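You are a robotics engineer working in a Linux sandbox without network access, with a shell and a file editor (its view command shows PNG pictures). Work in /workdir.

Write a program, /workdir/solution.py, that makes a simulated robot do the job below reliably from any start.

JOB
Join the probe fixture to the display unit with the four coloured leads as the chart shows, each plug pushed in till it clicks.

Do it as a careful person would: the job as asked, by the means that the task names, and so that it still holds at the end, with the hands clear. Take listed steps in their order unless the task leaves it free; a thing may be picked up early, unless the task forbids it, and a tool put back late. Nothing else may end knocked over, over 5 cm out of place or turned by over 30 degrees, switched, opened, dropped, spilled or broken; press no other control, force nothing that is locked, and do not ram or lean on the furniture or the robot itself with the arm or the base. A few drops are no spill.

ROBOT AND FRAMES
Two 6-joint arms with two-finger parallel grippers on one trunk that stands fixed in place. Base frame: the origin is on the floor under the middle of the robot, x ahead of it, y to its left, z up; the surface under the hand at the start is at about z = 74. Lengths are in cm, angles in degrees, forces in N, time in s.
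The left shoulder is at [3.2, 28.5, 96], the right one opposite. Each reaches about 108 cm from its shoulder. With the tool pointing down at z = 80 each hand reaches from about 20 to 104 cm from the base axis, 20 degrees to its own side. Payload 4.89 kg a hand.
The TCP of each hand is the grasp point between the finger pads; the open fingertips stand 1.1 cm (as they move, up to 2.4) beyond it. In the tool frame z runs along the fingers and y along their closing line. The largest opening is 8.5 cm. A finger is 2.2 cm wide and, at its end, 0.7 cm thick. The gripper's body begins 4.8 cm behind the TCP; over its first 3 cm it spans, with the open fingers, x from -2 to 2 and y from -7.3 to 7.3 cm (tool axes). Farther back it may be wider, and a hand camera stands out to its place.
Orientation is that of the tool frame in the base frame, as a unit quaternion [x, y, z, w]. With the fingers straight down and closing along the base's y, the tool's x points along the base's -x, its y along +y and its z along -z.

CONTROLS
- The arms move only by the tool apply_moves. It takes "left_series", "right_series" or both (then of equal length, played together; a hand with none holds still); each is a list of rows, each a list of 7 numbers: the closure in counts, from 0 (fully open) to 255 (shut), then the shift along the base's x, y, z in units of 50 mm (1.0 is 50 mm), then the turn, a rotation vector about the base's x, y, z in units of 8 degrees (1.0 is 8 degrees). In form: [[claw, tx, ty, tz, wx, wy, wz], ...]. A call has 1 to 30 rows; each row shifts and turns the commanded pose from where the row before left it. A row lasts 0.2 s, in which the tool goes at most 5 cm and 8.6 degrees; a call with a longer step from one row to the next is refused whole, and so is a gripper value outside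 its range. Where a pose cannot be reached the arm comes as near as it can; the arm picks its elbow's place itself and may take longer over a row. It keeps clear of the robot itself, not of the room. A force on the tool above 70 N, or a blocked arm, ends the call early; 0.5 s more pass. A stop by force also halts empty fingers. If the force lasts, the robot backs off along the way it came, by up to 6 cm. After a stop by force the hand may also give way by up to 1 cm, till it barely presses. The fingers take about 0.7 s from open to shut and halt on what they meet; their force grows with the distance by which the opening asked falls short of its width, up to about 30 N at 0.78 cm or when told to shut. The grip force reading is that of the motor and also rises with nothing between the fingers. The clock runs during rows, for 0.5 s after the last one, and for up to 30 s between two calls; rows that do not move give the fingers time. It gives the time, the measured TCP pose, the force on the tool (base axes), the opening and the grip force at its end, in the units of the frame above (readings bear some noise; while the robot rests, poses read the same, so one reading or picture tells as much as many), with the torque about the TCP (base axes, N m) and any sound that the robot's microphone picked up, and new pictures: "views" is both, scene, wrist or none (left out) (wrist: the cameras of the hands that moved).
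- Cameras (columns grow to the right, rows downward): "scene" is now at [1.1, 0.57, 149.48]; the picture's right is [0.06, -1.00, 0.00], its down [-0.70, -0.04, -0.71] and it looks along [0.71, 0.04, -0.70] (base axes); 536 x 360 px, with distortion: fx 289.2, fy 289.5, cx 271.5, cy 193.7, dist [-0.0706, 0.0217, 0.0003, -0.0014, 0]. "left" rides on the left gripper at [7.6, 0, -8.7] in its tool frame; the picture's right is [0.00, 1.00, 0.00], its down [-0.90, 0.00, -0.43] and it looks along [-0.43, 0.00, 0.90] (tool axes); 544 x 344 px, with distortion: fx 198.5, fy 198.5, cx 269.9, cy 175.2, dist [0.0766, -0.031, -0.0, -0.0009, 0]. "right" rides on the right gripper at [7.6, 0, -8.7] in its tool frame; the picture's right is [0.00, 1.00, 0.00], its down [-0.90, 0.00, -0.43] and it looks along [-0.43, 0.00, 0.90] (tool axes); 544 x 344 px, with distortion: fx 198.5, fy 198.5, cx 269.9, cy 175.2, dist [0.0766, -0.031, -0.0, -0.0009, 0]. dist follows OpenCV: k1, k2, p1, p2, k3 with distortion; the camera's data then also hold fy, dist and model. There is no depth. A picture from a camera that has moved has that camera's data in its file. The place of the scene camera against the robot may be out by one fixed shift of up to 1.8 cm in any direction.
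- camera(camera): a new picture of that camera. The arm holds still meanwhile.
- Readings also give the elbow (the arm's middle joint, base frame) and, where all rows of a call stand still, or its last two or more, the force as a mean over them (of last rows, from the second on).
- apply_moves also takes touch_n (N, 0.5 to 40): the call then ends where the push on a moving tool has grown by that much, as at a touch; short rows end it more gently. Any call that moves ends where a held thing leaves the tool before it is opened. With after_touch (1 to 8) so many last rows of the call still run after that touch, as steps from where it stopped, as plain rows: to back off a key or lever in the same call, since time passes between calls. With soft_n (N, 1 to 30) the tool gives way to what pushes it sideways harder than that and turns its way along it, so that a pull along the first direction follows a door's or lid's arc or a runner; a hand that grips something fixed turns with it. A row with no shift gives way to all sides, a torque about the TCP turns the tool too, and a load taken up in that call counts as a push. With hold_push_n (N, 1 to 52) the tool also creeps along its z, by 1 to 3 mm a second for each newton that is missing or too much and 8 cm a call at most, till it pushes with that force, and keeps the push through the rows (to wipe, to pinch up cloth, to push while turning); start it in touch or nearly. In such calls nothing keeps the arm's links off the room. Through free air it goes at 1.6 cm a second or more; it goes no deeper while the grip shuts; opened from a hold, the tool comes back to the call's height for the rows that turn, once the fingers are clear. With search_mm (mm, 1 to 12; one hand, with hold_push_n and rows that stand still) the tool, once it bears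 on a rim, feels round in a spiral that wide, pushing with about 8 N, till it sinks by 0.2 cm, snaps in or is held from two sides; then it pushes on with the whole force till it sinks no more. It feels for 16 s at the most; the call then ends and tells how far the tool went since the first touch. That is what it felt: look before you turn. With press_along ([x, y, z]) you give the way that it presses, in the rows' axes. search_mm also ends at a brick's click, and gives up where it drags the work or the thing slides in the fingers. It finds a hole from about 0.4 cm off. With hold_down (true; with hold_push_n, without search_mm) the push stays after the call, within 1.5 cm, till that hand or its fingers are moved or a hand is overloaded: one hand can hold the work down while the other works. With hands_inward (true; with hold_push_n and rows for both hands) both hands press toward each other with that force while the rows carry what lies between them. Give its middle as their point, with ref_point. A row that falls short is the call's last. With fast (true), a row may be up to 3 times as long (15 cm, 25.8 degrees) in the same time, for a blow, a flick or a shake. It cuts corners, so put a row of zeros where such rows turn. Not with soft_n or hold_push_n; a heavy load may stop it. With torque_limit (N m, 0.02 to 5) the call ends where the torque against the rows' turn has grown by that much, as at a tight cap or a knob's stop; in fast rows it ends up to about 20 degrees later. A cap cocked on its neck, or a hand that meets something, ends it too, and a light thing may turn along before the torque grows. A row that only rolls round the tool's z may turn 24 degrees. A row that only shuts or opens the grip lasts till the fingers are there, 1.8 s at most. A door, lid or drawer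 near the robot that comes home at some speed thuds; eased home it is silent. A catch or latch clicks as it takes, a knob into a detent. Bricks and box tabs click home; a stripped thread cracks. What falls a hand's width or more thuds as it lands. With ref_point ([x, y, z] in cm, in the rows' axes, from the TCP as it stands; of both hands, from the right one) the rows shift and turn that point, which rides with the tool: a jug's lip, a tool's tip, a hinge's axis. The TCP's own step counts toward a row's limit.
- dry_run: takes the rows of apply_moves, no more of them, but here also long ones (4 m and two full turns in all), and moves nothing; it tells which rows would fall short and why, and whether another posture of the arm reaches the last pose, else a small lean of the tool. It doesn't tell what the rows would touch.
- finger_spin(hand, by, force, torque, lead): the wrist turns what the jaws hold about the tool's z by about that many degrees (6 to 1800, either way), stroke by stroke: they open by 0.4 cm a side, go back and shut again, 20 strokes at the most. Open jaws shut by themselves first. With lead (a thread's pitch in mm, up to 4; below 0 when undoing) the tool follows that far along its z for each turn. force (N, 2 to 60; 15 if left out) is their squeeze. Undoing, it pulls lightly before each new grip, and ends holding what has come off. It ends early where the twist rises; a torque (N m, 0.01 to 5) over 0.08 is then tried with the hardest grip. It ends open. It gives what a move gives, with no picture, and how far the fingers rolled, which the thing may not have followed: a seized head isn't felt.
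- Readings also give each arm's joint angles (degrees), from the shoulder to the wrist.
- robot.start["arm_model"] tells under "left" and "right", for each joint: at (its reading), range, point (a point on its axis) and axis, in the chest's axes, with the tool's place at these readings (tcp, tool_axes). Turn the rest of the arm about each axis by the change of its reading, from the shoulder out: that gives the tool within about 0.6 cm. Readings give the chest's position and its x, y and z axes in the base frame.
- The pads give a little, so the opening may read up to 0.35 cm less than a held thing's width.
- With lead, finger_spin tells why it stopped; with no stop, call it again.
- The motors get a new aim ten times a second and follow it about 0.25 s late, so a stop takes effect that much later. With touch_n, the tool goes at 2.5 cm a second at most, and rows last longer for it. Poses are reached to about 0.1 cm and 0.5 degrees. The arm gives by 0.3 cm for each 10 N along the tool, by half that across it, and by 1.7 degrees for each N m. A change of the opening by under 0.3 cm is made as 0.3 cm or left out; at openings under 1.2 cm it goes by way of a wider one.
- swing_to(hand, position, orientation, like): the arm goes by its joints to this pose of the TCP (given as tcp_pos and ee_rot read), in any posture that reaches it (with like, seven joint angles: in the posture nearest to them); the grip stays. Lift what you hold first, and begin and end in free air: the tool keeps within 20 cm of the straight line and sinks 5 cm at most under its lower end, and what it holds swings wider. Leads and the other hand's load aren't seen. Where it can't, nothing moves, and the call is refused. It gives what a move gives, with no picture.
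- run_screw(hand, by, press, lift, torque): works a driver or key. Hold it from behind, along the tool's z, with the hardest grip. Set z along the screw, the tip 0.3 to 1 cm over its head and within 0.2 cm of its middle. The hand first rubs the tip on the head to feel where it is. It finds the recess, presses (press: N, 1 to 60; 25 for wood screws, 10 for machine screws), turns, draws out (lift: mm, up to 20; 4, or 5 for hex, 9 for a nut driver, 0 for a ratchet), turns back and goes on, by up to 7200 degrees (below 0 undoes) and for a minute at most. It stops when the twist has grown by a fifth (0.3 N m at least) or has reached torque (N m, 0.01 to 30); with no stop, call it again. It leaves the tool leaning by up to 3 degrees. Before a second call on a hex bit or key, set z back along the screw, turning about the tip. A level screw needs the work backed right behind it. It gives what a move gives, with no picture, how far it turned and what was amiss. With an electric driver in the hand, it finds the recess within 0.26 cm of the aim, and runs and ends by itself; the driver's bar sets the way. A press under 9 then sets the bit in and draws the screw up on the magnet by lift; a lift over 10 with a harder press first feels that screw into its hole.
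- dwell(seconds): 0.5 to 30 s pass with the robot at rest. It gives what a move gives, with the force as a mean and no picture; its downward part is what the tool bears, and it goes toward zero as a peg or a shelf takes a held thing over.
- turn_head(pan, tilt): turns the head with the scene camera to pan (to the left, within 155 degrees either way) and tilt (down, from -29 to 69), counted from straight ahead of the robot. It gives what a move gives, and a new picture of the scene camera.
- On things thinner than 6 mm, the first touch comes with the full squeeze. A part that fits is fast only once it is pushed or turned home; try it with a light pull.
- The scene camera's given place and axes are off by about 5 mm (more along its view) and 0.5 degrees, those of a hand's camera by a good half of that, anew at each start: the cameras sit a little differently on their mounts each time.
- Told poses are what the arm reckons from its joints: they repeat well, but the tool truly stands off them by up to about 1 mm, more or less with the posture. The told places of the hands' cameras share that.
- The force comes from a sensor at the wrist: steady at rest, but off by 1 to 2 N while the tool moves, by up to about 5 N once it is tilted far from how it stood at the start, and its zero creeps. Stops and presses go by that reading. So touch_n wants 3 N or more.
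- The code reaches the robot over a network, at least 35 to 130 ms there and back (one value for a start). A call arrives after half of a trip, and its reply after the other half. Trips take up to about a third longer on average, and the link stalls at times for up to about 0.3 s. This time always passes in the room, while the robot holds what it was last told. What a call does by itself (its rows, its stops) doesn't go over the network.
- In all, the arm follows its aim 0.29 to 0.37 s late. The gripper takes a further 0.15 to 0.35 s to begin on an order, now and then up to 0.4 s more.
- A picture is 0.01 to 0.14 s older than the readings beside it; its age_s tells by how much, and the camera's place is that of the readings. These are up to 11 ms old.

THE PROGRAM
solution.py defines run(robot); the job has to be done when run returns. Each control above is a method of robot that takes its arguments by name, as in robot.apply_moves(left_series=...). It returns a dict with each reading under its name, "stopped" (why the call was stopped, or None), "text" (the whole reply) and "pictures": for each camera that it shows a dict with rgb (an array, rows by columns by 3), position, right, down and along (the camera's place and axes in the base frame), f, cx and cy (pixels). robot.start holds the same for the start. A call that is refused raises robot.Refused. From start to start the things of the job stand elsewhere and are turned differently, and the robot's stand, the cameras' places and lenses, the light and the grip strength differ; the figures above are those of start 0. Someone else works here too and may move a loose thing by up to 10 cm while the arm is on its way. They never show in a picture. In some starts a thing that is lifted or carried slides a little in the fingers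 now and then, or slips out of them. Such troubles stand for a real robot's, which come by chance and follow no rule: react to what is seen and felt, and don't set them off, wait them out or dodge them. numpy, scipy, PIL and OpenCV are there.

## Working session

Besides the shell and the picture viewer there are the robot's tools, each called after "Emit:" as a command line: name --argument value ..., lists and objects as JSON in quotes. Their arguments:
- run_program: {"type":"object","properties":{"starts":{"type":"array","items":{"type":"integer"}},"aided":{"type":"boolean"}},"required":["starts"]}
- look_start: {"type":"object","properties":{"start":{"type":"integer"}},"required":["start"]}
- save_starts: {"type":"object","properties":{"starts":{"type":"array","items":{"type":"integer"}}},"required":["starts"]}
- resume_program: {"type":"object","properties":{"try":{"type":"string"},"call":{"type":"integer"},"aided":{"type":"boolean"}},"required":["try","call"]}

Start 0 reads:
t: 0.0
left_tcp_pos: [52.84, 18.68, 115.97]
left_ee_rot: [0.0, 1.0, -0.001, 0.0]
left_wrist_force: [0.0, 0.0, 0.0]
left_torque: [0.0, 0.0, 0.0]
left_opening: 8.53
left_gripper_force: 0.1
left_joint angles: [11.6, 1.9, 0.0, 85.6, 87.5, 89.9, 11.6]
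left_elbow: [7.19, 40.99, 138.51]
right_tcp_pos: [51.79, -21.51, 118.49]
right_ee_rot: [0.0, 1.0, 0.0, 0.001]
right_wrist_force: [0.0, 0.0, 0.0]
right_torque: [0.0, 0.0, 0.0]
right_opening: 8.53
right_gripper_force: 0.0
right_joint angles: [8.7, -0.9, 0.0, 84.7, 83.9, 90.0, 8.7]
right_elbow: [5.3, -41.4, 138.5]
chest position: [-0.0, -0.0, 96.0]
chest axes: [[1.0, -0.0002, 0.0], [0.0002, 1.0, 0.0], [0.0, 0.0, 1.0]]
head pan, tilt: [3.4, 44.4]
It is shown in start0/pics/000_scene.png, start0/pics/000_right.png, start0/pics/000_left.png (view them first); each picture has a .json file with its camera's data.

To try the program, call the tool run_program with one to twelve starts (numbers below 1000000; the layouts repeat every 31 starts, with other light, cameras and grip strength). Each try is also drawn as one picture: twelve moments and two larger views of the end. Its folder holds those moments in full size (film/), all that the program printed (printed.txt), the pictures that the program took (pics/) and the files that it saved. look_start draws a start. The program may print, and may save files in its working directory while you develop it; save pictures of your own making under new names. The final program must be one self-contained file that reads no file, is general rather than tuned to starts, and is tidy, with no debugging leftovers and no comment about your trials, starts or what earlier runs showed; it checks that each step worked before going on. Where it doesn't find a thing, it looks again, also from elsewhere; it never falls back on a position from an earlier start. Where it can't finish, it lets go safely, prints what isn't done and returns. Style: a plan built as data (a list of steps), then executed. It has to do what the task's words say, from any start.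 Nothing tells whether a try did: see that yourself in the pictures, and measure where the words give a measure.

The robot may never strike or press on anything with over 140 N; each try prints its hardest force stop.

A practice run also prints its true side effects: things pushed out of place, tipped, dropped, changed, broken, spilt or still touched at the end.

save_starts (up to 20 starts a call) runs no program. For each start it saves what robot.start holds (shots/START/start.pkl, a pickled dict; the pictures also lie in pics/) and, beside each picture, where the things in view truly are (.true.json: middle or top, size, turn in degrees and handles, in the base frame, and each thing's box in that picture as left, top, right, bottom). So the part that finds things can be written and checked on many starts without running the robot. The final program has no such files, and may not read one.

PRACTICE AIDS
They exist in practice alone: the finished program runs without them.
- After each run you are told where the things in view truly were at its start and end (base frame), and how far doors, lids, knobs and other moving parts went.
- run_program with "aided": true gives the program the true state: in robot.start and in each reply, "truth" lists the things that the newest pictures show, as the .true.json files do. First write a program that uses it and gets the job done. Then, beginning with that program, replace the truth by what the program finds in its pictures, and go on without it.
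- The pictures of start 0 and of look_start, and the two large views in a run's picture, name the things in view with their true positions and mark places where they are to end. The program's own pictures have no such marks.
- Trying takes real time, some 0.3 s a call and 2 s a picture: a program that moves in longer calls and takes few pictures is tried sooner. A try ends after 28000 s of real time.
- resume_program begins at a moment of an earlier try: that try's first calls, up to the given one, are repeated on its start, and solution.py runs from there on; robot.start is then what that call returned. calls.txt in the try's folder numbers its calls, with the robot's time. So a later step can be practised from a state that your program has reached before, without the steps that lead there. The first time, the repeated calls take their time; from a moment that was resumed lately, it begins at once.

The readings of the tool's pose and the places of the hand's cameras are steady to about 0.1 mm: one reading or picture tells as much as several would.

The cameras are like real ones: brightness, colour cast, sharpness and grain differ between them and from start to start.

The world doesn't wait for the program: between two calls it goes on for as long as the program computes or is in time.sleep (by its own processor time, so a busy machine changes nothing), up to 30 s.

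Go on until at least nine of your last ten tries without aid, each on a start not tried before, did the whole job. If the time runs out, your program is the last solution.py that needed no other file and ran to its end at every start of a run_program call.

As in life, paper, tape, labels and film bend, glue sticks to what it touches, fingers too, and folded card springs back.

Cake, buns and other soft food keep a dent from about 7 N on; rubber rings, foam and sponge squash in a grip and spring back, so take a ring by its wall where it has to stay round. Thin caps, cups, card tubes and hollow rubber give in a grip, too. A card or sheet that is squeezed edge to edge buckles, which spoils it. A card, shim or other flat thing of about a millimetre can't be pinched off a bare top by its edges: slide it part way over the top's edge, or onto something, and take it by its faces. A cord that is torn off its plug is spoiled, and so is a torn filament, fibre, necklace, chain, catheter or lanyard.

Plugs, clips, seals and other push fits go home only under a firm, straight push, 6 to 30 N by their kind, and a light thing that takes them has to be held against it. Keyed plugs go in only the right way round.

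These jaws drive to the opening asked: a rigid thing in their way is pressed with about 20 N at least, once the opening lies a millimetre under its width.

```bash
cd /workdir; ls -laR . | head -50; cat start0/pics/*.json; nproc; free -g; python3 -V
```

```text
.:
total 16
drwxr-xr-x  4 agent agent 4096 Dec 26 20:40 .
drwxr-xr-x 22 root  root  4096 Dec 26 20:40 ..
drwxr-xr-x  2 agent agent 4096 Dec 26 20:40 pics
drwxr-xr-x  3 agent agent 4096 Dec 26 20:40 start0

./pics:
total 8
drwxr-xr-x 2 agent agent 4096 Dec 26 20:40 .
drwxr-xr-x 4 agent agent 4096 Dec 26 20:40 ..

./start0:
total 12
drwxr-xr-x 3 agent agent 4096 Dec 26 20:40 .
drwxr-xr-x 4 agent agent 4096 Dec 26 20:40 ..
drwxr-xr-x 2 agent agent 4096 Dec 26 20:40 pics

./start0/pics:
total 792
drwxr-xr-x 2 agent agent   4096 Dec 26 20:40 .
drwxr-xr-x 3 agent agent   4096 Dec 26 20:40 ..
-rw-r--r-- 1 agent agent    270 Jan  1  1970 000_left.json
-rw-r--r-- 1 agent agent 289785 Jan  1  1970 000_left.png
-rw-r--r-- 1 agent agent    270 Jan  1  1970 000_right.json
-rw-r--r-- 1 agent agent 240270 Jan  1  1970 000_right.png
-rw-r--r-- 1 agent agent    272 Jan  1  1970 000_scene.json
-rw-r--r-- 1 agent agent 255933 Jan  1  1970 000_scene.png
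{"position": [45.18, 18.67, 124.64], "right": [0.0015, 1.0, 0.0001], "down": [0.9022, -0.0014, 0.4314], "along": [0.4314, -0.0005, -0.9022], "f": 198.5, "cx": 269.9, "cy": 175.2, "fy": 198.5, "dist": [0.0766, -0.031, -0.0, -0.0009, 0], "model": "radial", "age_s": 0.077}{"position": [44.14, -21.55, 127.13], "right": [0.0015, 1.0, 0.0008], "down": [0.9018, -0.0017, 0.4321], "along": [0.4321, 0.0001, -0.9018], "f": 198.5, "cx": 269.9, "cy": 175.2, "fy": 198.5, "dist": [0.0766, -0.031, -0.0, -0.0009, 0], "model": "radial", "age_s": 0.092}{"position": [1.1, 0.57, 149.48], "right": [0.0585, -0.9983, 0.0], "down": [-0.6987, -0.0409, -0.7143], "along": [0.7131, 0.0418, -0.6998], "f": 289.2, "cx": 271.5, "cy": 193.7, "fy": 289.5, "dist": [-0.0706, 0.0217, 0.0003, -0.0014, 0], "model": "radial", "age_s": 0.108}2
               total        used        free      shared  buff/cache   available
Mem:               3           0           3           0           0           3
Swap:              0           0           0
Python 3.13.15
```

View /workdir/start0/pics/000_scene.png

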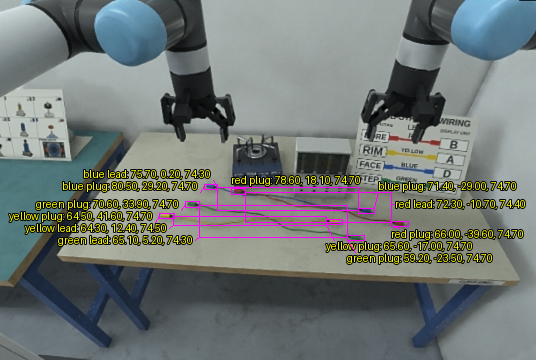

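View /workdir/start0/pics/000_right.png

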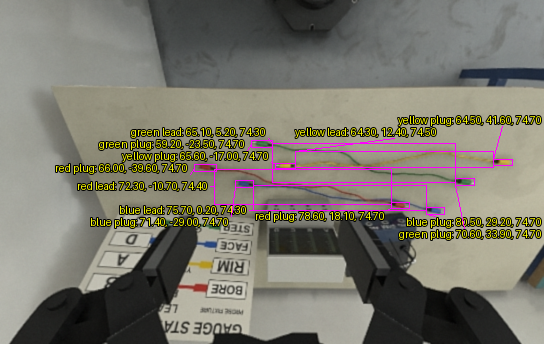

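View /workdir/start0/pics/000_left.png

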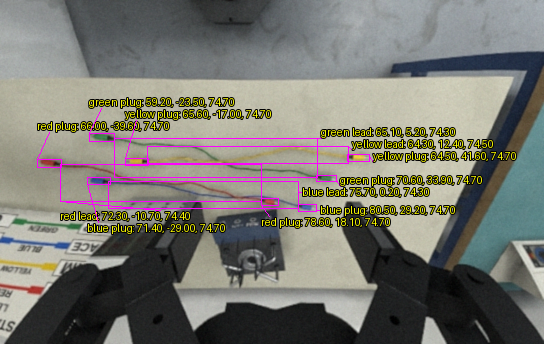

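Emit:
save_starts --starts '[0,1,2,3,4,5,6,7,8,9,10,11,12,13,14,15]'

```text
shots/0: start.pkl, pics/000_scene.true.json, pics/000_right.true.json, pics/000_left.true.json
shots/1: start.pkl, pics/000_scene.true.json, pics/000_right.true.json, pics/000_left.true.json
shots/2: start.pkl, pics/000_scene.true.json, pics/000_right.true.json, pics/000_left.true.json
shots/3: start.pkl, pics/000_scene.true.json, pics/000_right.true.json, pics/000_left.true.json
shots/4: start.pkl, pics/000_scene.true.json, pics/000_right.true.json, pics/000_left.true.json
shots/5: start.pkl, pics/000_scene.true.json, pics/000_right.true.json, pics/000_left.true.json
shots/6: start.pkl, pics/000_scene.true.json, pics/000_right.true.json, pics/000_left.true.json
shots/7: start.pkl, pics/000_scene.true.json, pics/000_right.true.json, pics/000_left.true.json
shots/8: start.pkl, pics/000_scene.true.json, pics/000_right.true.json, pics/000_left.true.json
shots/9: start.pkl, pics/000_scene.true.json, pics/000_right.true.json, pics/000_left.true.json
shots/10: start.pkl, pics/000_scene.true.json, pics/000_right.true.json, pics/000_left.true.json
shots/11: start.pkl, pics/000_scene.true.json, pics/000_right.true.json, pics/000_left.true.json
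shots/12: start.pkl, pics/000_scene.true.json, pics/000_right.true.json, pics/000_left.true.json
shots/13: start.pkl, pics/000_scene.true.json, pics/000_right.true.json, pics/000_left.true.json
shots/14: start.pkl, pics/000_scene.true.json, pics/000_right.true.json, pics/000_left.true.json
shots/15: start.pkl, pics/000_scene.true.json, pics/000_right.true.json, pics/000_left.true.json
```

Emit:
look_start --start 1

```text
t: 0.0
left_tcp_pos: [48.12, 28.72, 115.89]
left_ee_rot: [0.0, 1.0, 0.0, 0.0]
left_wrist_force: [0.0, 0.0, 0.0]
left_torque: [0.0, 0.0, 0.0]
left_opening: 8.53
left_gripper_force: 0.0
left_joint angles: [-0.2, -9.6, 0.0, 96.3, 86.8, 90.0, -0.2]
left_elbow: [-1.1, 41.32, 137.88]
right_tcp_pos: [55.49, -7.95, 111.03]
right_ee_rot: [0.0, 1.0, 0.0, 0.0]
right_wrist_force: [0.0, 0.0, 0.0]
right_torque: [0.0, 0.0, 0.0]
right_opening: 8.53
right_gripper_force: 0.1
right_joint angles: [21.6, 12.8, 0.0, 80.4, 93.3, 90.0, 21.6]
right_elbow: [14.51, -37.9, 137.39]
chest position: [0.01, -0.0, 96.01]
chest axes: [[1.0, 0.0, 0.0], [0.0, 1.0, 0.0], [0.0, 0.0, 1.0]]
head pan, tilt: [11.1, 43.8]
pictures: runs/002_start1/pics/000_scene.png, runs/002_start1/pics/000_right.png, runs/002_start1/pics/000_left.png
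```

```bash
cd /workdir; ls shots/0 shots/0/pics; cat shots/0/pics/000_scene.true.json; echo; python3 -c "
import pickle
d=pickle.load(open('shots/0/start.pkl','rb'))
for k,v in d.items():
    if k=='pictures':
        for c,p in v.items(): print(c,{a:(b if a!='rgb' else b.shape) for a,b in p.items()})
    else: print(k,':',v)
"; pip list 2>/dev/null
```

```text
shots/0:
pics
start.pkl

shots/0/pics:
000_left.json
000_left.png
000_left.true.json
000_right.json
000_right.png
000_right.true.json
000_scene.json
000_scene.png
000_scene.true.json
{"time_s": 0.0, "things": [{"name": "red lead", "centre": [72.3, -10.7, 74.4], "corners": [[78.0, 15.7, 74.7], [78.0, 15.7, 74.7], [66.6, -37.1, 74.7], [66.6, -37.1, 74.7]], "top_z": 74.7, "box": [245, 192, 391, 222]}, {"name": "red plug", "centre": [78.6, 18.1, 74.7], "size": [1.5, 1.5, 5.5], "yaw": -15.0, "tilt": 90, "foot_top_z": [73.7, 75.7], "box": [231, 188, 245, 194]}, {"name": "red plug", "centre": [66.0, -39.6, 74.7], "size": [1.5, 1.5, 5.5], "yaw": 168.0, "tilt": 90, "foot_top_z": [73.8, 75.6], "box": [391, 221, 408, 226]}, {"name": "yellow lead", "centre": [64.3, 12.4, 74.5], "corners": [[65.7, -14.5, 74.7], [64.3, 39.1, 74.7], [64.3, 39.1, 74.7], [65.7, -14.5, 74.7]], "top_z": 74.7, "box": [173, 216, 326, 225]}, {"name": "yellow plug", "centre": [64.5, 41.6, 74.7], "size": [1.5, 1.5, 5.5], "yaw": 176.0, "tilt": 90, "foot_top_z": [73.7, 75.7], "box": [159, 213, 174, 218]}, {"name": "yellow plug", "centre": [65.6, -17.0, 74.7], "size": [1.5, 1.5, 5.5], "yaw": -2.0, "tilt": 90, "foot_top_z": [73.7, 75.7], "box": [326, 219, 342, 224]}, {"name": "blue lead", "centre": [75.7, 0.2, 74.3], "corners": [[80.0, 26.7, 74.7], [80.0, 26.7, 74.7], [71.8, -26.5, 74.7], [71.8, -26.5, 74.7]], "top_z": 74.7, "box": [217, 187, 358, 210]},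 {"name": "blue plug", "centre": [80.5, 29.2, 74.7], "size": [1.5, 1.5, 5.5], "yaw": 168.0, "tilt": 90, "foot_top_z": [73.7, 75.7], "box": [204, 184, 217, 189]}, {"name": "blue plug", "centre": [71.4, -29.0, 74.7], "size": [1.5, 1.5, 5.5], "yaw": -9.0, "tilt": 90, "foot_top_z": [73.7, 75.7], "box": [358, 208, 374, 213]}, {"name": "green lead", "centre": [65.1, 5.2, 74.3], "corners": [[70.2, 31.4, 74.7], [70.2, 31.4, 74.7], [59.6, -21.0, 74.7], [59.6, -21.0, 74.7]], "top_z": 74.7, "box": [199, 205, 347, 237]}, {"name": "green plug", "centre": [70.6, 33.9, 74.7], "size": [1.5, 1.5, 5.5], "yaw": 170.0, "tilt": 90, "foot_top_z": [74.0, 75.5], "box": [185, 201, 199, 207]}, {"name": "green plug", "centre": [59.2, -23.5, 74.7], "size": [1.5, 1.5, 5.5], "yaw": 171.0, "tilt": 90, "foot_top_z": [74.0, 75.5], "box": [347, 235, 364, 240]}]}
stopped : None
text : t: 0.0
left_tcp_pos: [52.84, 18.68, 115.97]
left_ee_rot: [0.0, 1.0, -0.001, 0.0]
left_wrist_force: [0.0, 0.0, 0.0]
left_torque: [0.0, 0.0, 0.0]
left_opening: 8.53
left_gripper_force: 0.1
left_joint angles: [11.6, 1.9, 0.0, 85.6, 87.5, 89.9, 11.6]
left_elbow: [7.19, 40.99, 138.51]
right_tcp_pos: [51.79, -21.51, 118.49]
right_ee_rot: [0.0, 1.0, 0.0, 0.001]
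right_wrist_force: [0.0, 0.0, 0.0]
right_torque: [0.0, 0.0, 0.0]
right_opening: 8.53
right_gripper_force: 0.0
right_joint angles: [8.7, -0.9, 0.0, 84.7, 83.9, 90.0, 8.7]
right_elbow: [5.3, -41.4, 138.5]
chest position: [-0.0, -0.0, 96.0]
chest axes: [[1.0, -0.0002, 0.0], [0.0002, 1.0, 0.0], [0.0, 0.0, 1.0]]
head pan, tilt: [3.4, 44.4]
t : 0.0
left_tcp_pos : [52.84, 18.68, 115.97]
left_ee_rot : [0.0, 1.0, -0.001, 0.0]
left_wrist_force : [0.0, 0.0, 0.0]
left_torque : [0.0, 0.0, 0.0]
left_opening : 8.53
left_gripper_force : 0.1
left_joint angles : [11.6, 1.9, 0.0, 85.6, 87.5, 89.9, 11.6]
left_elbow : [7.19, 40.99, 138.51]
right_tcp_pos : [51.79, -21.51, 118.49]
right_ee_rot : [0.0, 1.0, 0.0, 0.001]
right_wrist_force : [0.0, 0.0, 0.0]
right_torque : [0.0, 0.0, 0.0]
right_opening : 8.53
right_gripper_force : 0.0
right_joint angles : [8.7, -0.9, 0.0, 84.7, 83.9, 90.0, 8.7]
right_elbow : [5.3, -41.4, 138.5]
chest position : [-0.0, -0.0, 96.0]
chest axes : [[1.0, -0.0002, 0.0], [0.0002, 1.0, 0.0], [0.0, 0.0, 1.0]]
head pan, tilt : [3.4, 44.4]
scene {'position': array([  1.1 ,   0.57, 149.48]), 'right': array([ 0.0585, -0.9983,  0.    ]), 'down': array([-0.6987, -0.0409, -0.7143]), 'along': array([ 0.7131,  0.0418, -0.6998]), 'f': 289.2, 'cx': 271.5, 'cy': 193.7, 'fy': 289.5, 'dist': array([-0.0706,  0.0217,  0.0003, -0.0014,  0.    ]), 'model': 'radial', 'age_s': 0.108, 'rgb': (360, 536, 3)}
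right {'position': array([ 44.14, -21.55, 127.13]), 'right': array([1.5e-03, 1.0e+00, 8.0e-04]), 'down': array([ 0.9018, -0.0017,  0.4321]), 'along': array([ 4.321e-01,  1.000e-04, -9.018e-01]), 'f': 198.5, 'cx': 269.9, 'cy': 175.2, 'fy': 198.5, 'dist': array([ 0.0766, -0.031 , -0.    , -0.0009,  0.    ]), 'model': 'radial', 'age_s': 0.092, 'rgb': (344, 544, 3)}
left {'position': array([ 45.18,  18.67, 124.64]), 'right': array([1.5e-03, 1.0e+00, 1.0e-04]), 'down': array([ 0.9022, -0.0014,  0.4314]), 'along': array([ 4.314e-01, -5.000e-04, -9.022e-01]), 'f': 198.5, 'cx': 269.9, 'cy': 175.2, 'fy': 198.5, 'dist': array([ 0.0766, -0.031 , -0.    , -0.0009,  0.    ]), 'model': 'radial', 'age_s': 0.077, 'rgb': (344, 544, 3)}
arm_model : {'left': {'at': [11.59, 1.86, 0.0, 85.65, 87.54, 89.94, 11.57], 'range': [[-170.0, 170.0], [-95.0, 112.0], [0.0, 0.0], [2.0, 164.0], [-66.0, 273.0], [-170.0, 170.0], [-175.0, 175.0]], 'point': [[6.0, 42.0, 0.0], [3.23, 28.48, 0.0], [3.23, 28.48, 0.0], [7.21, 41.04, 42.48], [45.58, 33.17, 44.18], [43.02, 20.73, 44.18], [52.82, 18.71, 34.19]], 'axis': [[0.0, 0.0, -1.0], [0.2009, 0.9796, 0.0], [0.0, 0.0, 0.0], [0.2009, 0.9796, 0.0], [-0.2009, -0.9796, 0.0], [0.9796, -0.2009, 0.0005], [-0.0003, 0.0012, 1.0]], 'slides': [False, False, False, False, False, False, False], 'tcp': [52.83, 18.69, 19.98], 'tool_axes': [[-1.0, 0.0004, -0.0003], [0.0004, 1.0, -0.0012], [0.0003, -0.0012, -1.0]]}, 'right': {'at': [8.66, -0.87, 0.0, 84.73, 83.94, 90.04, 8.66], 'range': [[-170.0, 170.0], [-95.0, 112.0], [0.0, 0.0], [2.0, 164.0], [-66.0, 273.0], [-170.0, 170.0], [-175.0, 175.0]], 'point': [[6.0, -42.0, 0.0], [3.92, -28.36, 0.0], [3.92, -28.36, 0.0], [5.26, -41.4, 42.5], [43.79, -35.54, 46.68], [41.88, -22.98, 46.68], [51.78, -21.48, 36.7]], 'axis': [[0.0, 0.0, 1.0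], [-0.1505, 0.9886, 0.0], [0.0, 0.0, 0.0], [-0.1505, 0.9886, 0.0], [0.1505, -0.9886, 0.0], [-0.9886, -0.1505, -0.0013], [0.0014, -0.0004, -1.0]], 'slides': [False, False, False, False, False, False, False], 'tcp': [51.8, -21.49, 22.49], 'tool_axes': [[-1.0, 0.0001, -0.0014], [0.0001, 1.0, -0.0004], [0.0014, -0.0004, -1.0]]}}
```

```bash
cd /workdir; mkdir -p v; python3 -c "
from PIL import Image
for k in range(2):
    W=Image.new('RGB',(536*3,360*3))
    for i in range(8):
        im=Image.open(f'shots/{k*8+i}/pics/000_scene.png'); W.paste(im,((i%3)*536,(i//3)*360))
    W.save(f'v/scenes{k}.png')
"
```

```text
(no output)
```

View /workdir/v/scenes0.png

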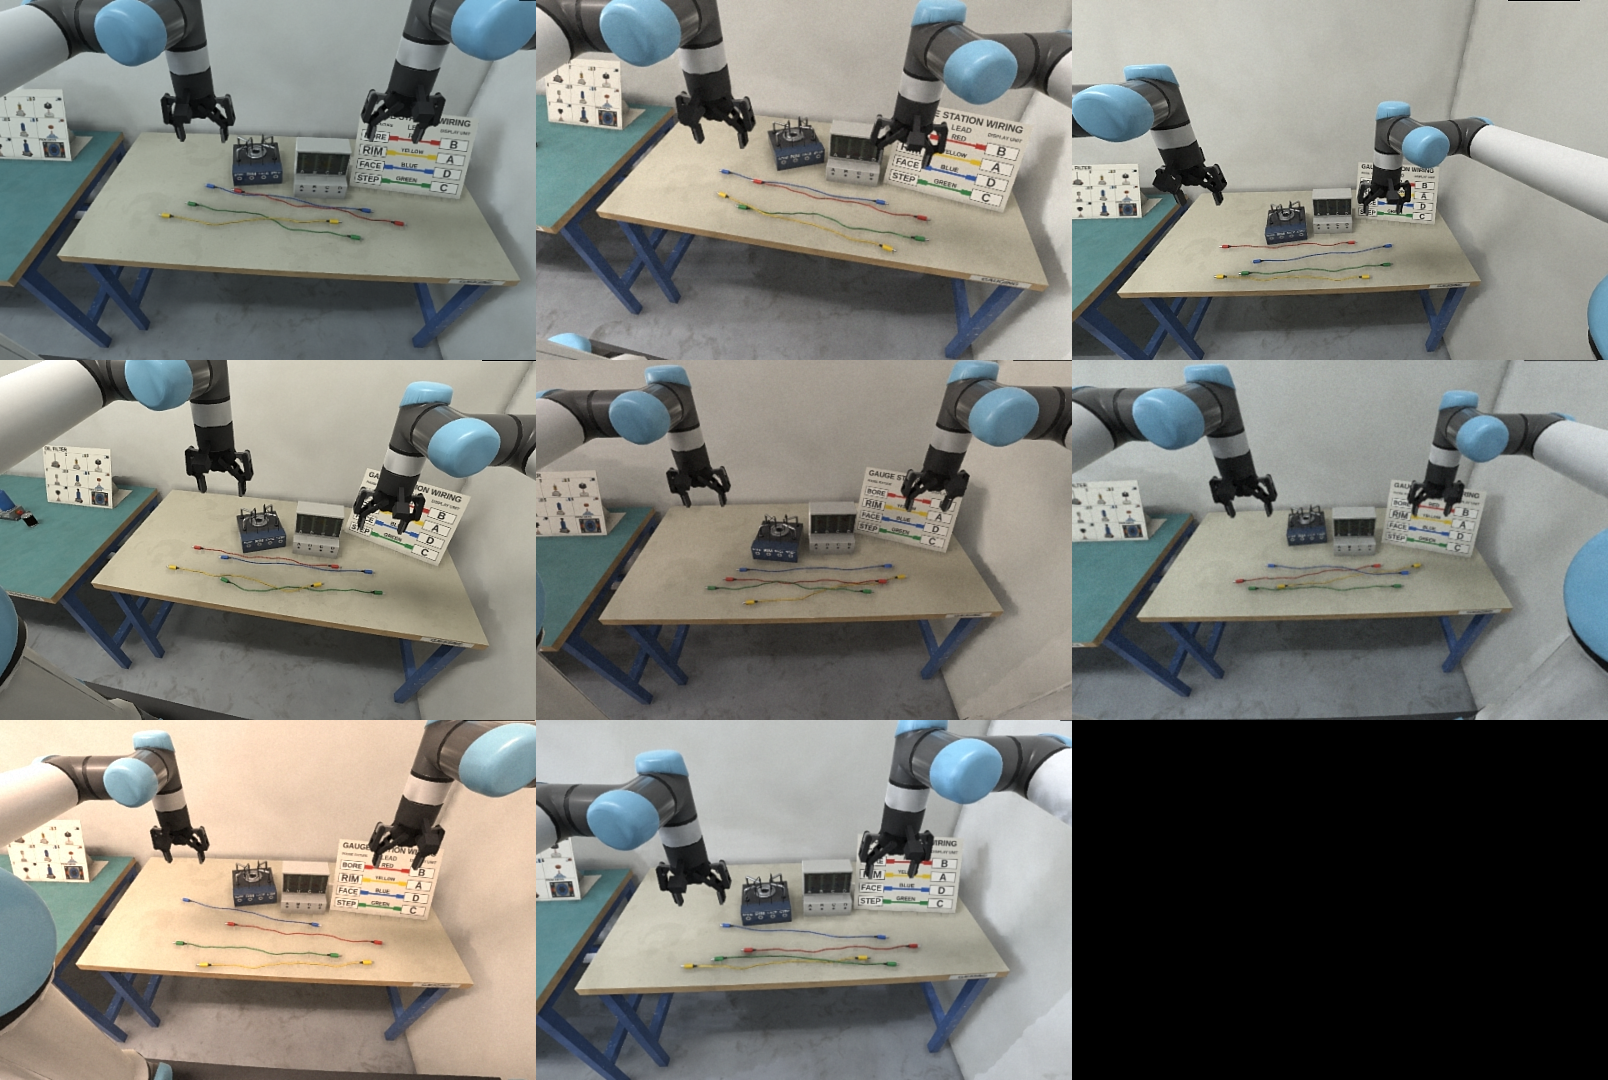

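View /workdir/v/scenes1.png

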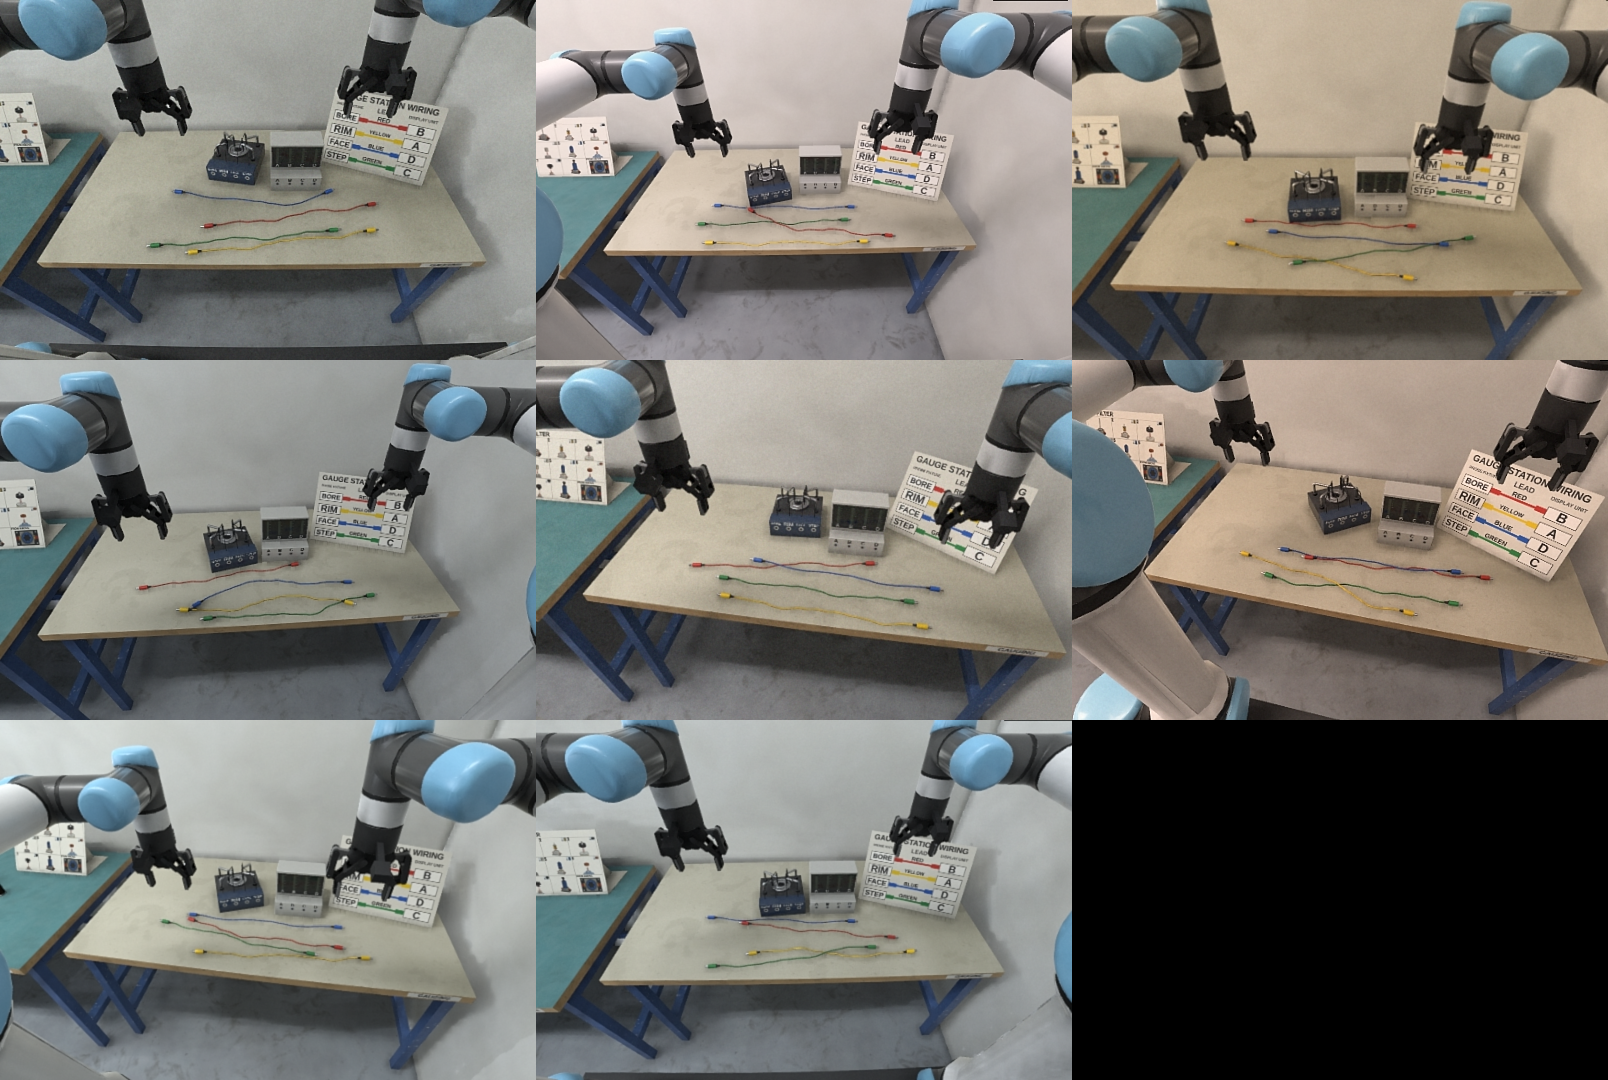

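```bash
cd /workdir; python3 -c "
import json,pickle
for s in range(16):
    names={}
    for c in ['scene','left','right']:
        for t in json.load(open(f'shots/{s}/pics/000_{c}.true.json'))['things']:
            names[(t['name'],tuple(t['centre']))]=t
    d=pickle.load(open(f'shots/{s}/start.pkl','rb'))
    print(s,d['left_tcp_pos'],d['right_tcp_pos'],d['head pan, tilt'],d['chest position'],d['pictures']['scene']['f'],d['pictures']['left']['f'],d['pictures']['left']['rgb'].shape,d['pictures']['left']['model'])
    for (n,c),t in names.items():
        if 'lead' not in n: print('   ',n,c,t.get('yaw'),t.get('tilt'),t.get('foot_top_z'))
"
python3 -c "
from PIL import Image
im=Image.open('/workdir/shots/12/pics/000_scene.png').crop((150,80,510,280)).resize((1440,800),Image.BICUBIC); im.save('/workdir/v/a.png')"
```

```text
0 [52.84, 18.68, 115.97] [51.79, -21.51, 118.49] [3.4, 44.4] [-0.0, -0.0, 96.0] 289.2 198.5 (344, 544, 3) radial
    red plug (78.6, 18.1, 74.7) -15.0 90 [73.7, 75.7]
    red plug (66.0, -39.6, 74.7) 168.0 90 [73.8, 75.6]
    yellow plug (64.5, 41.6, 74.7) 176.0 90 [73.7, 75.7]
    yellow plug (65.6, -17.0, 74.7) -2.0 90 [73.7, 75.7]
    blue plug (80.5, 29.2, 74.7) 168.0 90 [73.7, 75.7]
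    blue plug (71.4, -29.0, 74.7) -9.0 90 [73.7, 75.7]
    green plug (70.6, 33.9, 74.7) 170.0 90 [74.0, 75.5]
    green plug (59.2, -23.5, 74.7) 171.0 90 [74.0, 75.5]
1 [48.12, 28.72, 115.89] [55.49, -7.95, 111.03] [11.1, 43.8] [0.01, -0.0, 96.01] 310.8 198.5 (344, 544, 3) radial
    red plug (80.8, 36.3, 74.7) -6.0 90 [74.0, 75.5]
    red plug (74.5, -22.4, 74.7) -6.0 90 [74.0, 75.5]
    yellow plug (71.6, 46.3, 74.7) 164.0 90 [73.7, 75.7]
    yellow plug (59.9, -11.4, 74.7) -15.0 90 [73.7, 75.7]
    blue plug (83.8, 50.3, 74.7) 175.0 90 [73.7, 75.7]
    blue plug (79.2, -8.6, 74.7) -4.0 90 [73.7, 75.7]
    green plug (67.4, 37.3, 74.7) -2.0 90 [73.7, 75.7]
    green plug (65.5, -21.2, 74.7) 179.0 90 [73.7, 75.7]
2 [49.01, 34.42, 121.26] [54.59, -12.74, 112.5] [-2.4, 33.0] [0.0, 0.0, 96.02] 231.1 198.5 (344, 544, 3) radial
    red plug (79.3, 52.9, 74.7) 1.0 90 [74.0, 75.5]
    red plug (79.8, -6.2, 74.7) 1.0 90 [74.0, 75.5]
    yellow plug (62.3, 48.6, 74.7) -2.0 90 [74.0, 75.5]
    yellow plug (60.2, -10.5, 74.7) -2.0 90 [74.0, 75.5]
    blue plug (70.0, 35.6, 74.7) -173.0 90 [73.7, 75.7]
    blue plug (76.9, -23.1, 74.7) 7.0 90 [73.7, 75.7]
    green plug (63.8, 38.9, 74.7) -178.0 90 [74.0, 75.5]
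    green plug (66.1, -20.2, 74.7) 3.0 90 [74.0, 75.5]
3 [51.46, 22.21, 120.55] [53.83, -15.83, 113.59] [10.2, 44.4] [-0.01, 0.0, 96.02] 261.2 198.5 (344, 544, 3) radial
    red plug (77.2, 47.8, 74.7) 0.0 90 [74.0, 75.5]
    red plug (77.0, -11.3, 74.7) 0.0 90 [74.0, 75.5]
    yellow plug (64.2, 53.2, 74.7) 0.0 90 [74.0, 75.5]
    yellow plug (66.0, -4.7, 74.8) -149.0 90 [73.9, 75.6]
    blue plug (73.8, 34.4, 74.7) -177.0 90 [73.7, 75.7]
    blue plug (76.5, -24.6, 74.7) 3.0 90 [73.7, 75.7]
    green plug (61.8, 30.5, 74.7) -18.0 90 [73.7, 75.7]
    green plug (66.4, -27.4, 74.7) -174.0 90 [73.7, 75.7]
4 [60.3, 25.3, 114.52] [54.85, -31.19, 115.81] [-1.2, 43.0] [-0.0, 0.0, 96.02] 257.8 198.5 (344, 544, 3) radial
    red plug (68.3, 28.6, 74.7) -2.0 90 [74.0, 75.5]
    red plug (65.5, -30.4, 75.2) -91.0 89 [74.4, 76.0]
    yellow plug (57.3, 19.2, 74.7) -172.0 90 [73.7, 75.7]
    yellow plug (68.0, -38.6, 74.7) 10.0 90 [73.7, 75.7]
    blue plug (73.3, 24.1, 74.7) -179.0 90 [73.7, 75.7]
    blue plug (74.1, -35.0, 74.7) 1.0 90 [73.7, 75.7]
    green plug (64.1, 34.7, 74.7) -2.0 90 [73.7, 75.7]
    green plug (61.2, -23.7, 74.7) 175.0 90 [73.7, 75.7]
5 [52.01, 21.01, 118.22] [58.8, -27.56, 112.65] [-1.6, 42.6] [0.0, 0.01, 95.99] 241.4 198.5 (344, 544, 3) radial
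    red plug (67.6, 41.6, 74.7) 8.0 90 [74.0, 75.5]
    red plug (74.8, -17.1, 74.7) 3.0 90 [74.0, 75.5]
    yellow plug (64.3, 23.4, 74.7) 127.0 90 [74.0, 75.5]
    yellow plug (74.3, -34.9, 74.7) 10.0 90 [74.0, 75.5]
    blue plug (76.4, 29.8, 74.7) 175.0 90 [73.7, 75.7]
    blue plug (70.1, -28.5, 74.7) -2.0 90 [73.7, 75.7]
    green plug (63.5, 35.1, 74.7) 179.0 90 [74.0, 75.5]
    green plug (63.0, -24.0, 74.7) 0.0 90 [74.0, 75.5]
6 [58.96, 29.2, 112.35] [50.47, -24.49, 118.72] [3.0, 45.7] [0.0, -0.01, 96.0] 247.8 198.5 (344, 544, 3) radial
    red plug (68.8, 22.2, 74.7) -6.0 90 [74.0, 75.5]
    red plug (62.4, -36.5, 74.7) -6.0 90 [74.0, 75.5]
    yellow plug (48.7, 28.7, 74.7) 4.0 90 [74.0, 75.5]
    yellow plug (52.9, -30.2, 74.7) 4.0 90 [74.0, 75.5]
    blue plug (82.3, 45.3, 74.7) 168.0 90 [73.7, 75.7]
    blue plug (70.4, -12.6, 74.7) -12.0 90 [73.7, 75.7]
    green plug (57.7, 40.4, 74.7) 177.0 90 [74.0, 75.5]
    green plug (55.5, -18.6, 74.7) -2.0 90 [74.0, 75.5]
7 [51.88, 21.22, 111.91] [52.1, -20.72, 117.46] [-3.0, 41.3] [0.01, 0.01, 95.99] 292.6 198.5 (344, 544, 3) radial
    red plug (69.8, 17.2, 74.7) -1.0 90 [74.0, 75.5]
    red plug (68.7, -41.9, 74.7) -1.0 90 [74.0, 75.5]
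    yellow plug (63.4, 36.7, 74.7) -180.0 90 [74.0, 75.5]
    yellow plug (64.2, -22.4, 74.7) -1.0 90 [74.0, 75.5]
    blue plug (82.9, 27.0, 74.7) 171.0 90 [73.7, 75.7]
    blue plug (73.7, -31.3, 74.7) -9.0 90 [73.7, 75.7]
    green plug (66.3, 27.0, 74.7) -172.0 90 [73.7, 75.7]
    green plug (61.0, -31.8, 74.7) -6.0 90 [73.7, 75.7]
8 [50.06, 25.16, 116.98] [52.47, -19.75, 119.68] [0.1, 47.2] [0.0, 0.02, 96.01] 271.3 198.5 (344, 544, 3) radial
    red plug (55.1, 23.1, 74.7) 9.0 90 [74.0, 75.5]
    red plug (64.5, -35.1, 74.7) 10.0 90 [74.0, 75.5]
    yellow plug (44.9, 26.5, 74.7) 8.0 90 [74.0, 75.5]
    yellow plug (53.0, -32.0, 74.7) 8.0 90 [74.0, 75.5]
    blue plug (71.2, 37.3, 74.7) 172.0 90 [73.7, 75.7]
    blue plug (71.1, -20.1, 74.7) 26.0 90 [73.7, 75.7]
    green plug (47.3, 39.5, 74.7) -175.0 90 [74.0, 75.5]
    green plug (53.3, -19.3, 74.7) 6.0 90 [74.0, 75.5]
9 [60.47, 26.8, 113.71] [51.44, -22.26, 119.9] [-1.3, 42.2] [-0.01, -0.02, 96.0] 244.9 198.5 (344, 544, 3) radial
    red plug (76.2, 22.9, 74.7) -36.0 91 [73.7, 75.7]
    red plug (61.4, -33.1, 74.7) 173.0 90 [73.7, 75.7]
    yellow plug (59.0, 36.5, 74.7) 0.0 90 [74.0, 75.5]
    yellow plug (58.7, -22.6, 74.7) 0.0 90 [74.0, 75.5]
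    blue plug (79.5, 38.4, 74.7) 178.0 90 [73.7, 75.7]
    blue plug (77.6, -20.7, 74.7) -2.0 90 [73.7, 75.7]
    green plug (68.6, 42.3, 74.7) 2.0 90 [74.0, 75.5]
    green plug (70.0, -16.8, 74.7) 2.0 90 [74.0, 75.5]
10 [54.67, 26.26, 118.06] [52.1, -20.62, 116.82] [0.8, 38.9] [-0.0, 0.01, 96.0] 301.4 198.5 (344, 544, 3) radial
    red plug (78.8, 35.7, 74.7) -1.0 90 [74.0, 75.5]
    red plug (77.0, -23.4, 74.7) -1.0 90 [74.0, 75.5]
    yellow plug (67.8, 38.8, 74.7) -12.0 90 [74.0, 75.5]
    yellow plug (54.9, -18.9, 74.7) -12.0 90 [74.0, 75.5]
    blue plug (73.6, 25.8, 74.7) 175.0 90 [73.7, 75.7]
    blue plug (68.4, -33.1, 74.7) -5.0 90 [73.7, 75.7]
    green plug (60.3, 15.5, 74.7) -170.0 90 [73.7, 75.7]
    green plug (71.3, -42.6, 74.7) 10.0 90 [73.9, 75.6]
11 [50.52, 24.13, 115.96] [58.07, -33.87, 116.48] [-4.5, 40.6] [-0.0, 0.01, 95.99] 277.4 198.5 (344, 544, 3) radial
    red plug (74.7, 42.3, 74.7) 9.0 90 [74.0, 75.5]
    red plug (83.9, -16.1, 74.7) 10.0 90 [74.0, 75.5]
    yellow plug (63.3, 25.1, 74.7) -3.0 90 [74.0, 75.5]
    yellow plug (62.5, -32.7, 74.7) -22.0 90 [74.0, 75.5]
    blue plug (65.4, 21.2, 74.7) 38.0 90 [73.7, 75.7]
    blue plug (72.5, -35.1, 74.7) 176.0 90 [73.7, 75.7]
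    green plug (59.1, 16.6, 74.7) -174.0 90 [74.0, 75.5]
    green plug (65.2, -41.6, 74.7) 7.0 90 [74.0, 75.5]
12 [52.64, 35.23, 113.77] [51.88, -21.18, 112.88] [8.3, 42.5] [0.01, 0.01, 96.02] 316.3 198.5 (344, 544, 3) radial
    red plug (73.5, 50.3, 74.7) 9.0 90 [74.0, 75.5]
    red plug (82.8, -8.0, 74.7) -173.0 90 [74.0, 75.5]
    yellow plug (62.1, 36.2, 74.7) -2.0 90 [74.0, 75.5]
    yellow plug (59.2, -22.8, 74.7) -3.0 90 [74.0, 75.5]
    blue plug (78.9, 30.3, 74.7) 178.0 89 [73.7, 75.7]
    blue plug (74.2, -28.5, 74.7) -4.0 90 [73.7, 75.7]
    green plug (69.2, 39.2, 74.7) 178.0 90 [74.0, 75.5]
    green plug (67.8, -19.8, 74.7) -1.0 90 [74.0, 75.5]
13 [60.01, 39.64, 113.26] [52.25, -20.39, 121.16] [12.2, 47.6] [-0.0, 0.01, 95.99] 295.2 198.5 (344, 544, 3) radial
    red plug (64.4, 28.7, 74.7) 4.0 90 [74.0, 75.5]
    red plug (68.1, -30.2, 74.7) 4.0 90 [74.0, 75.5]
    yellow plug (61.3, 51.0, 74.7) 173.0 90 [73.7, 75.7]
    yellow plug (49.8, -6.3, 74.7) -5.0 90 [73.7, 75.7]
    blue plug (66.2, 38.1, 74.7) -178.0 90 [73.7, 75.7]
    blue plug (68.7, -20.8, 74.7) 2.0 88 [73.7, 75.8]
    green plug (54.2, 39.2, 74.7) -10.0 90 [73.7, 75.7]
    green plug (55.8, -19.6, 74.7) -179.0 90 [73.7, 75.7]
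14 [53.34, 34.19, 111.39] [46.37, -10.02, 118.21] [7.9, 41.0] [0.01, -0.0, 95.99] 279.3 198.5 (344, 544, 3) radial
    red plug (78.7, 44.8, 74.7) -16.0 90 [73.7, 75.7]
    red plug (71.5, -13.6, 74.7) 177.0 90 [73.8, 75.6]
    yellow plug (62.7, 36.1, 74.7) 5.0 90 [74.0, 75.5]
    yellow plug (67.6, -22.8, 74.7) 5.0 90 [74.0, 75.5]
    blue plug (81.8, 45.2, 74.7) -180.0 90 [73.7, 75.7]
    blue plug (82.3, -13.9, 74.7) 0.0 90 [73.7, 75.7]
    green plug (76.0, 54.9, 74.7) 171.0 90 [74.0, 75.5]
    green plug (67.2, -3.6, 74.7) -6.0 90 [74.0, 75.5]
15 [50.85, 23.66, 117.26] [57.81, -29.91, 115.8] [-1.2, 44.5] [-0.0, -0.01, 95.99] 251.1 198.5 (344, 544, 3) radial
    red plug (71.8, 24.0, 74.7) -8.0 90 [74.0, 75.5]
    red plug (62.9, -34.5, 74.7) -8.0 90 [74.0, 75.5]
    yellow plug (56.6, 18.8, 74.7) -170.0 90 [73.7, 75.7]
    yellow plug (55.9, -39.9, 74.7) 7.0 90 [73.7, 75.7]
    blue plug (75.5, 39.0, 74.7) 176.0 90 [73.7, 75.7]
    blue plug (71.9, -20.0, 74.7) -3.0 90 [73.7, 75.7]
    green plug (51.2, 32.6, 74.7) -176.0 90 [73.7, 75.7]
    green plug (58.4, -25.9, 74.7) -3.0 90 [73.7, 75.7]
```

View /workdir/v/a.png

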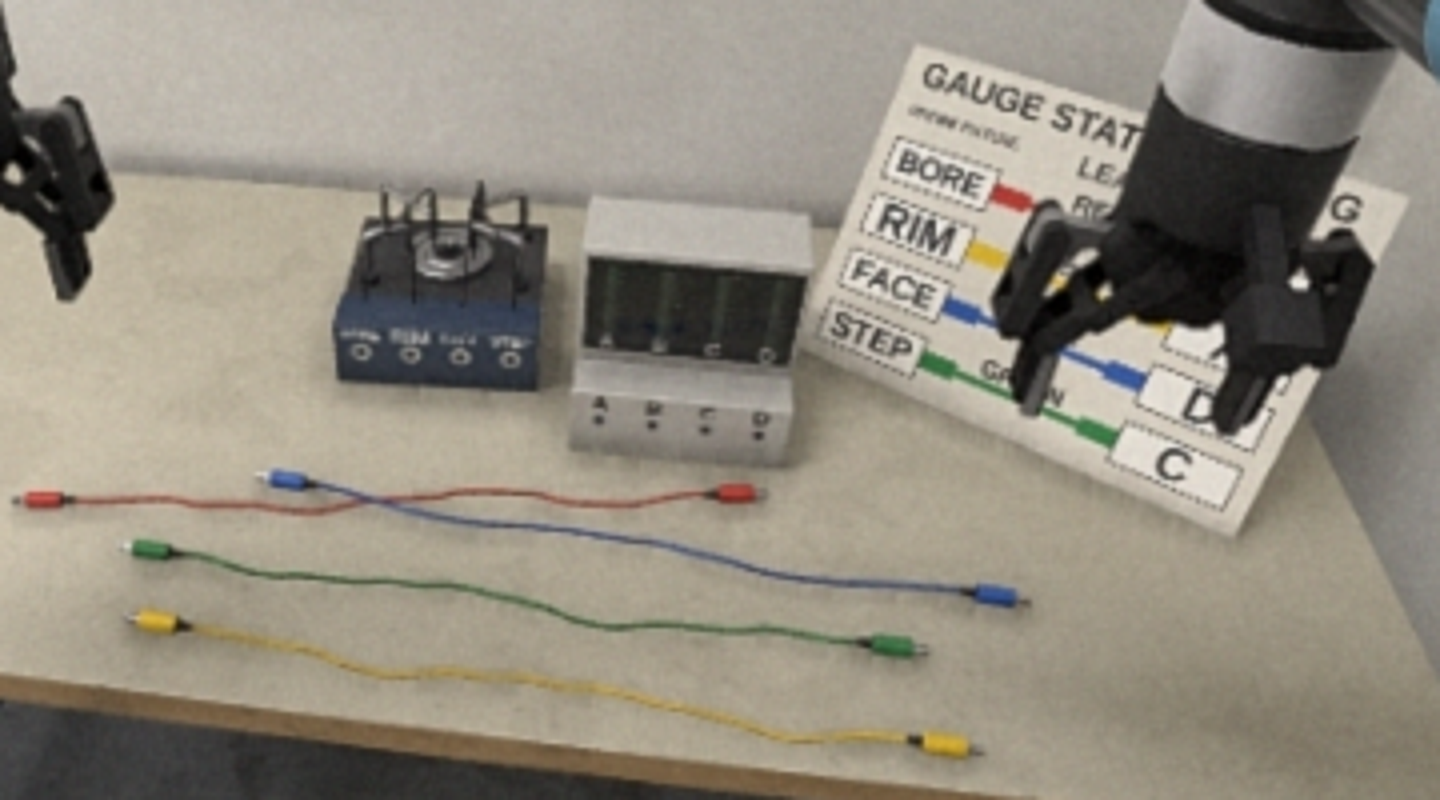

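```bash
mkdir -p /workdir/dev; cd /workdir; cat > dev/base.py <<'EOF'
import numpy as np, cv2, pickle, json
from scipy.spatial.transform import Rotation as Rot

def unit(v):
    v=np.asarray(v,float); return v/np.linalg.norm(v)

class Cam:
    def __init__(s,p):
        s.rgb=p.get('rgb'); s.pos=np.array(p['position'],float)
        R=np.array([p['right'],p['down'],p['along']],float).T
        u,_,vt=np.linalg.svd(R); s.R=u@vt
        s.K=np.array([[p['f'],0,p['cx']],[0,p.get('fy',p['f']),p['cy']],[0,0,1.]])
        s.dist=np.array(p.get('dist',[0]*5),float)
    def proj(s,P):
        P=np.asarray(P,float); q=(P-s.pos)@s.R
        x=q[...,0]/q[...,2]; y=q[...,1]/q[...,2]; r2=x*x+y*y
        k1,k2,p1,p2,k3=s.dist
        g=1+r2*(k1+r2*(k2+r2*k3))
        xd=x*g+2*p1*x*y+p2*(r2+2*x*x); yd=y*g+p1*(r2+2*y*y)+2*p2*x*y
        return np.stack([xd*s.K[0,0]+s.K[0,2],yd*s.K[1,1]+s.K[1,2]],-1)
    def ray(s,uv):
        uv=np.asarray(uv,float); n=cv2.undistortPoints(uv.reshape(-1,1,2),s.K,s.dist).reshape(-1,2)
        d=np.c_[n,np.ones(len(n))]@s.R.T
        d/=np.linalg.norm(d,axis=1,keepdims=True)
        return d.reshape(uv.shape[:-1]+(3,))
    def onz(s,uv,z):
        d=s.ray(uv); return s.pos+d*((z-s.pos[2])/d[...,2])[...,None]

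def tool_R(heading,lean,flip=False):
    """fingers point down, leaning `lean` deg toward heading; camera behind (flip False) or above (flip True)"""
    h=np.radians(heading); l=np.radians(lean)
    f=np.array([np.cos(h),np.sin(h),0]); 
    z=f*np.sin(l)+np.array([0,0,-1.])*np.cos(l)
    y=np.array([-np.sin(h),np.cos(h),0])*(-1 if flip else 1)
    return np.array([np.cross(y,z),y,z]).T

class Bot:
    def __init__(s,robot):
        s.r=robot; s.last=robot.start; s.grip={'left':0,'right':0}
    def pose(s,h):
        return np.array(s.last[h+'_tcp_pos'],float),Rot.from_quat(s.last[h+'_ee_rot']).as_matrix()
    def rows(s,h,p,R,step=4.5,turn=8.0,start=None):
        p0,R0=start or s.pose(h)
        d=np.asarray(p,float)-p0; w=Rot.from_matrix(R@R0.T).as_rotvec(degrees=True)
        n=int(max(1,np.ceil(np.linalg.norm(d)/step),np.ceil(np.linalg.norm(w)/turn)))
        return [[s.grip[h],*(d/n/5).tolist(),*(w/n/8).tolist()] for _ in range(n)]
    def go(s,h,p,R,views=None,step=4.5,turn=8.0,**kw):
        rows=s.rows(h,p,R,step,turn)
        for i in range(0,len(rows),30):
            a={h+'_series':rows[i:i+30]}; a.update(kw)
            if views and i+30>=len(rows): a['views']=views
            s.last=s.r.apply_moves(**a)
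            if s.last['stopped']: print('stopped',s.last['stopped']); break
        p1,R1=s.pose(h)
        print('go',h,np.round(p,2),'err',np.round(p1-p,2),round(np.degrees(Rot.from_matrix(R@R1.T).magnitude()),1),s.last[h+'_joint angles'],s.last[h+'_wrist_force'])
        return s.last
    def jaw(s,h,c):
        s.grip[h]=c; s.last=s.r.apply_moves(**{h+'_series':[[c,0,0,0,0,0,0]]}); print('jaw',c,s.last[h+'_opening'],s.last[h+'_gripper_force']); return s.last
    def pic(s,c):
        r=s.r.camera(camera=c); return Cam(r['pictures'][c])
EOF
python3 - <<'EOF'
import sys; sys.path.insert(0,'/workdir/dev')
from base import *
for s,pts in [(0,[(233,185),(281,185),(296,197),(347,198)]),(12,[(150+338/4,80+380/4),(150+538/4,80+389/4),(150+572/4,80+448/4),(150+785/4,80+466/4)])]:
    d=pickle.load(open(f'/workdir/shots/{s}/start.pkl','rb')); c=Cam(d['pictures']['scene'])
    print(c.onz(np.array(pts,float),74))
EOF
```

```text
[[ 81.91660727  20.15615575  74.        ]
 [ 82.99281826   1.70697694  74.        ]
 [ 76.80204061  -4.0483448   74.        ]
 [ 77.37900186 -22.90554335  74.        ]]
[[ 91.32062797  28.8092823   74.        ]
 [ 92.73238743   9.89296295  74.        ]
 [ 84.97613559   5.94478257  74.        ]
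 [ 85.35584431 -12.90496245  74.        ]]
```

```bash
cd /workdir; cat > dev/ex1.py <<'EOF'

def run(robot):
    b=Bot(robot)
    b.go('left',[72,12,90],tool_R(0,30),views='wrist')
    b.go('left',[76,12,81],tool_R(0,30),views='both')
    b.go('left',[77,12,79],tool_R(0,40),views='wrist')
    b.go('left',[65,41,90],tool_R(0,0),views='wrist')
    b.go('left',[65,41,79],tool_R(0,0),views='wrist')
    b.go('left',[65,41,90],tool_R(0,0))
    b.go('right',[66,-13,90],tool_R(0,30),views='wrist')
    b.go('right',[71,-13,81],tool_R(0,30),views='both')
    b.go('right',[72,-13,79],tool_R(0,40),views='wrist')
    b.go('right',[62,-13,95],tool_R(0,20))
    b.go('right',[62,-30,95],tool_R(-20,50),views='both')
    b.go('right',[62,-20,95],tool_R(-90,30))
    b.go('right',[62,-20,95],tool_R(-170,30))
    b.go('right',[62,-20,95],tool_R(0,45,True))
    b.go('right',[72,-13,80],tool_R(0,45,True),views='both')
    b.go('right',[62,-13,90],tool_R(0,70,True))
    b.go('right',[68,-13,82],tool_R(0,75,True),views='both')
    b.go('right',[62,-13,95],tool_R(0,70,True))
    print(b.last['text'])
EOF
cat dev/base.py dev/ex1.py > solution.py
```

```text
(no output)
```

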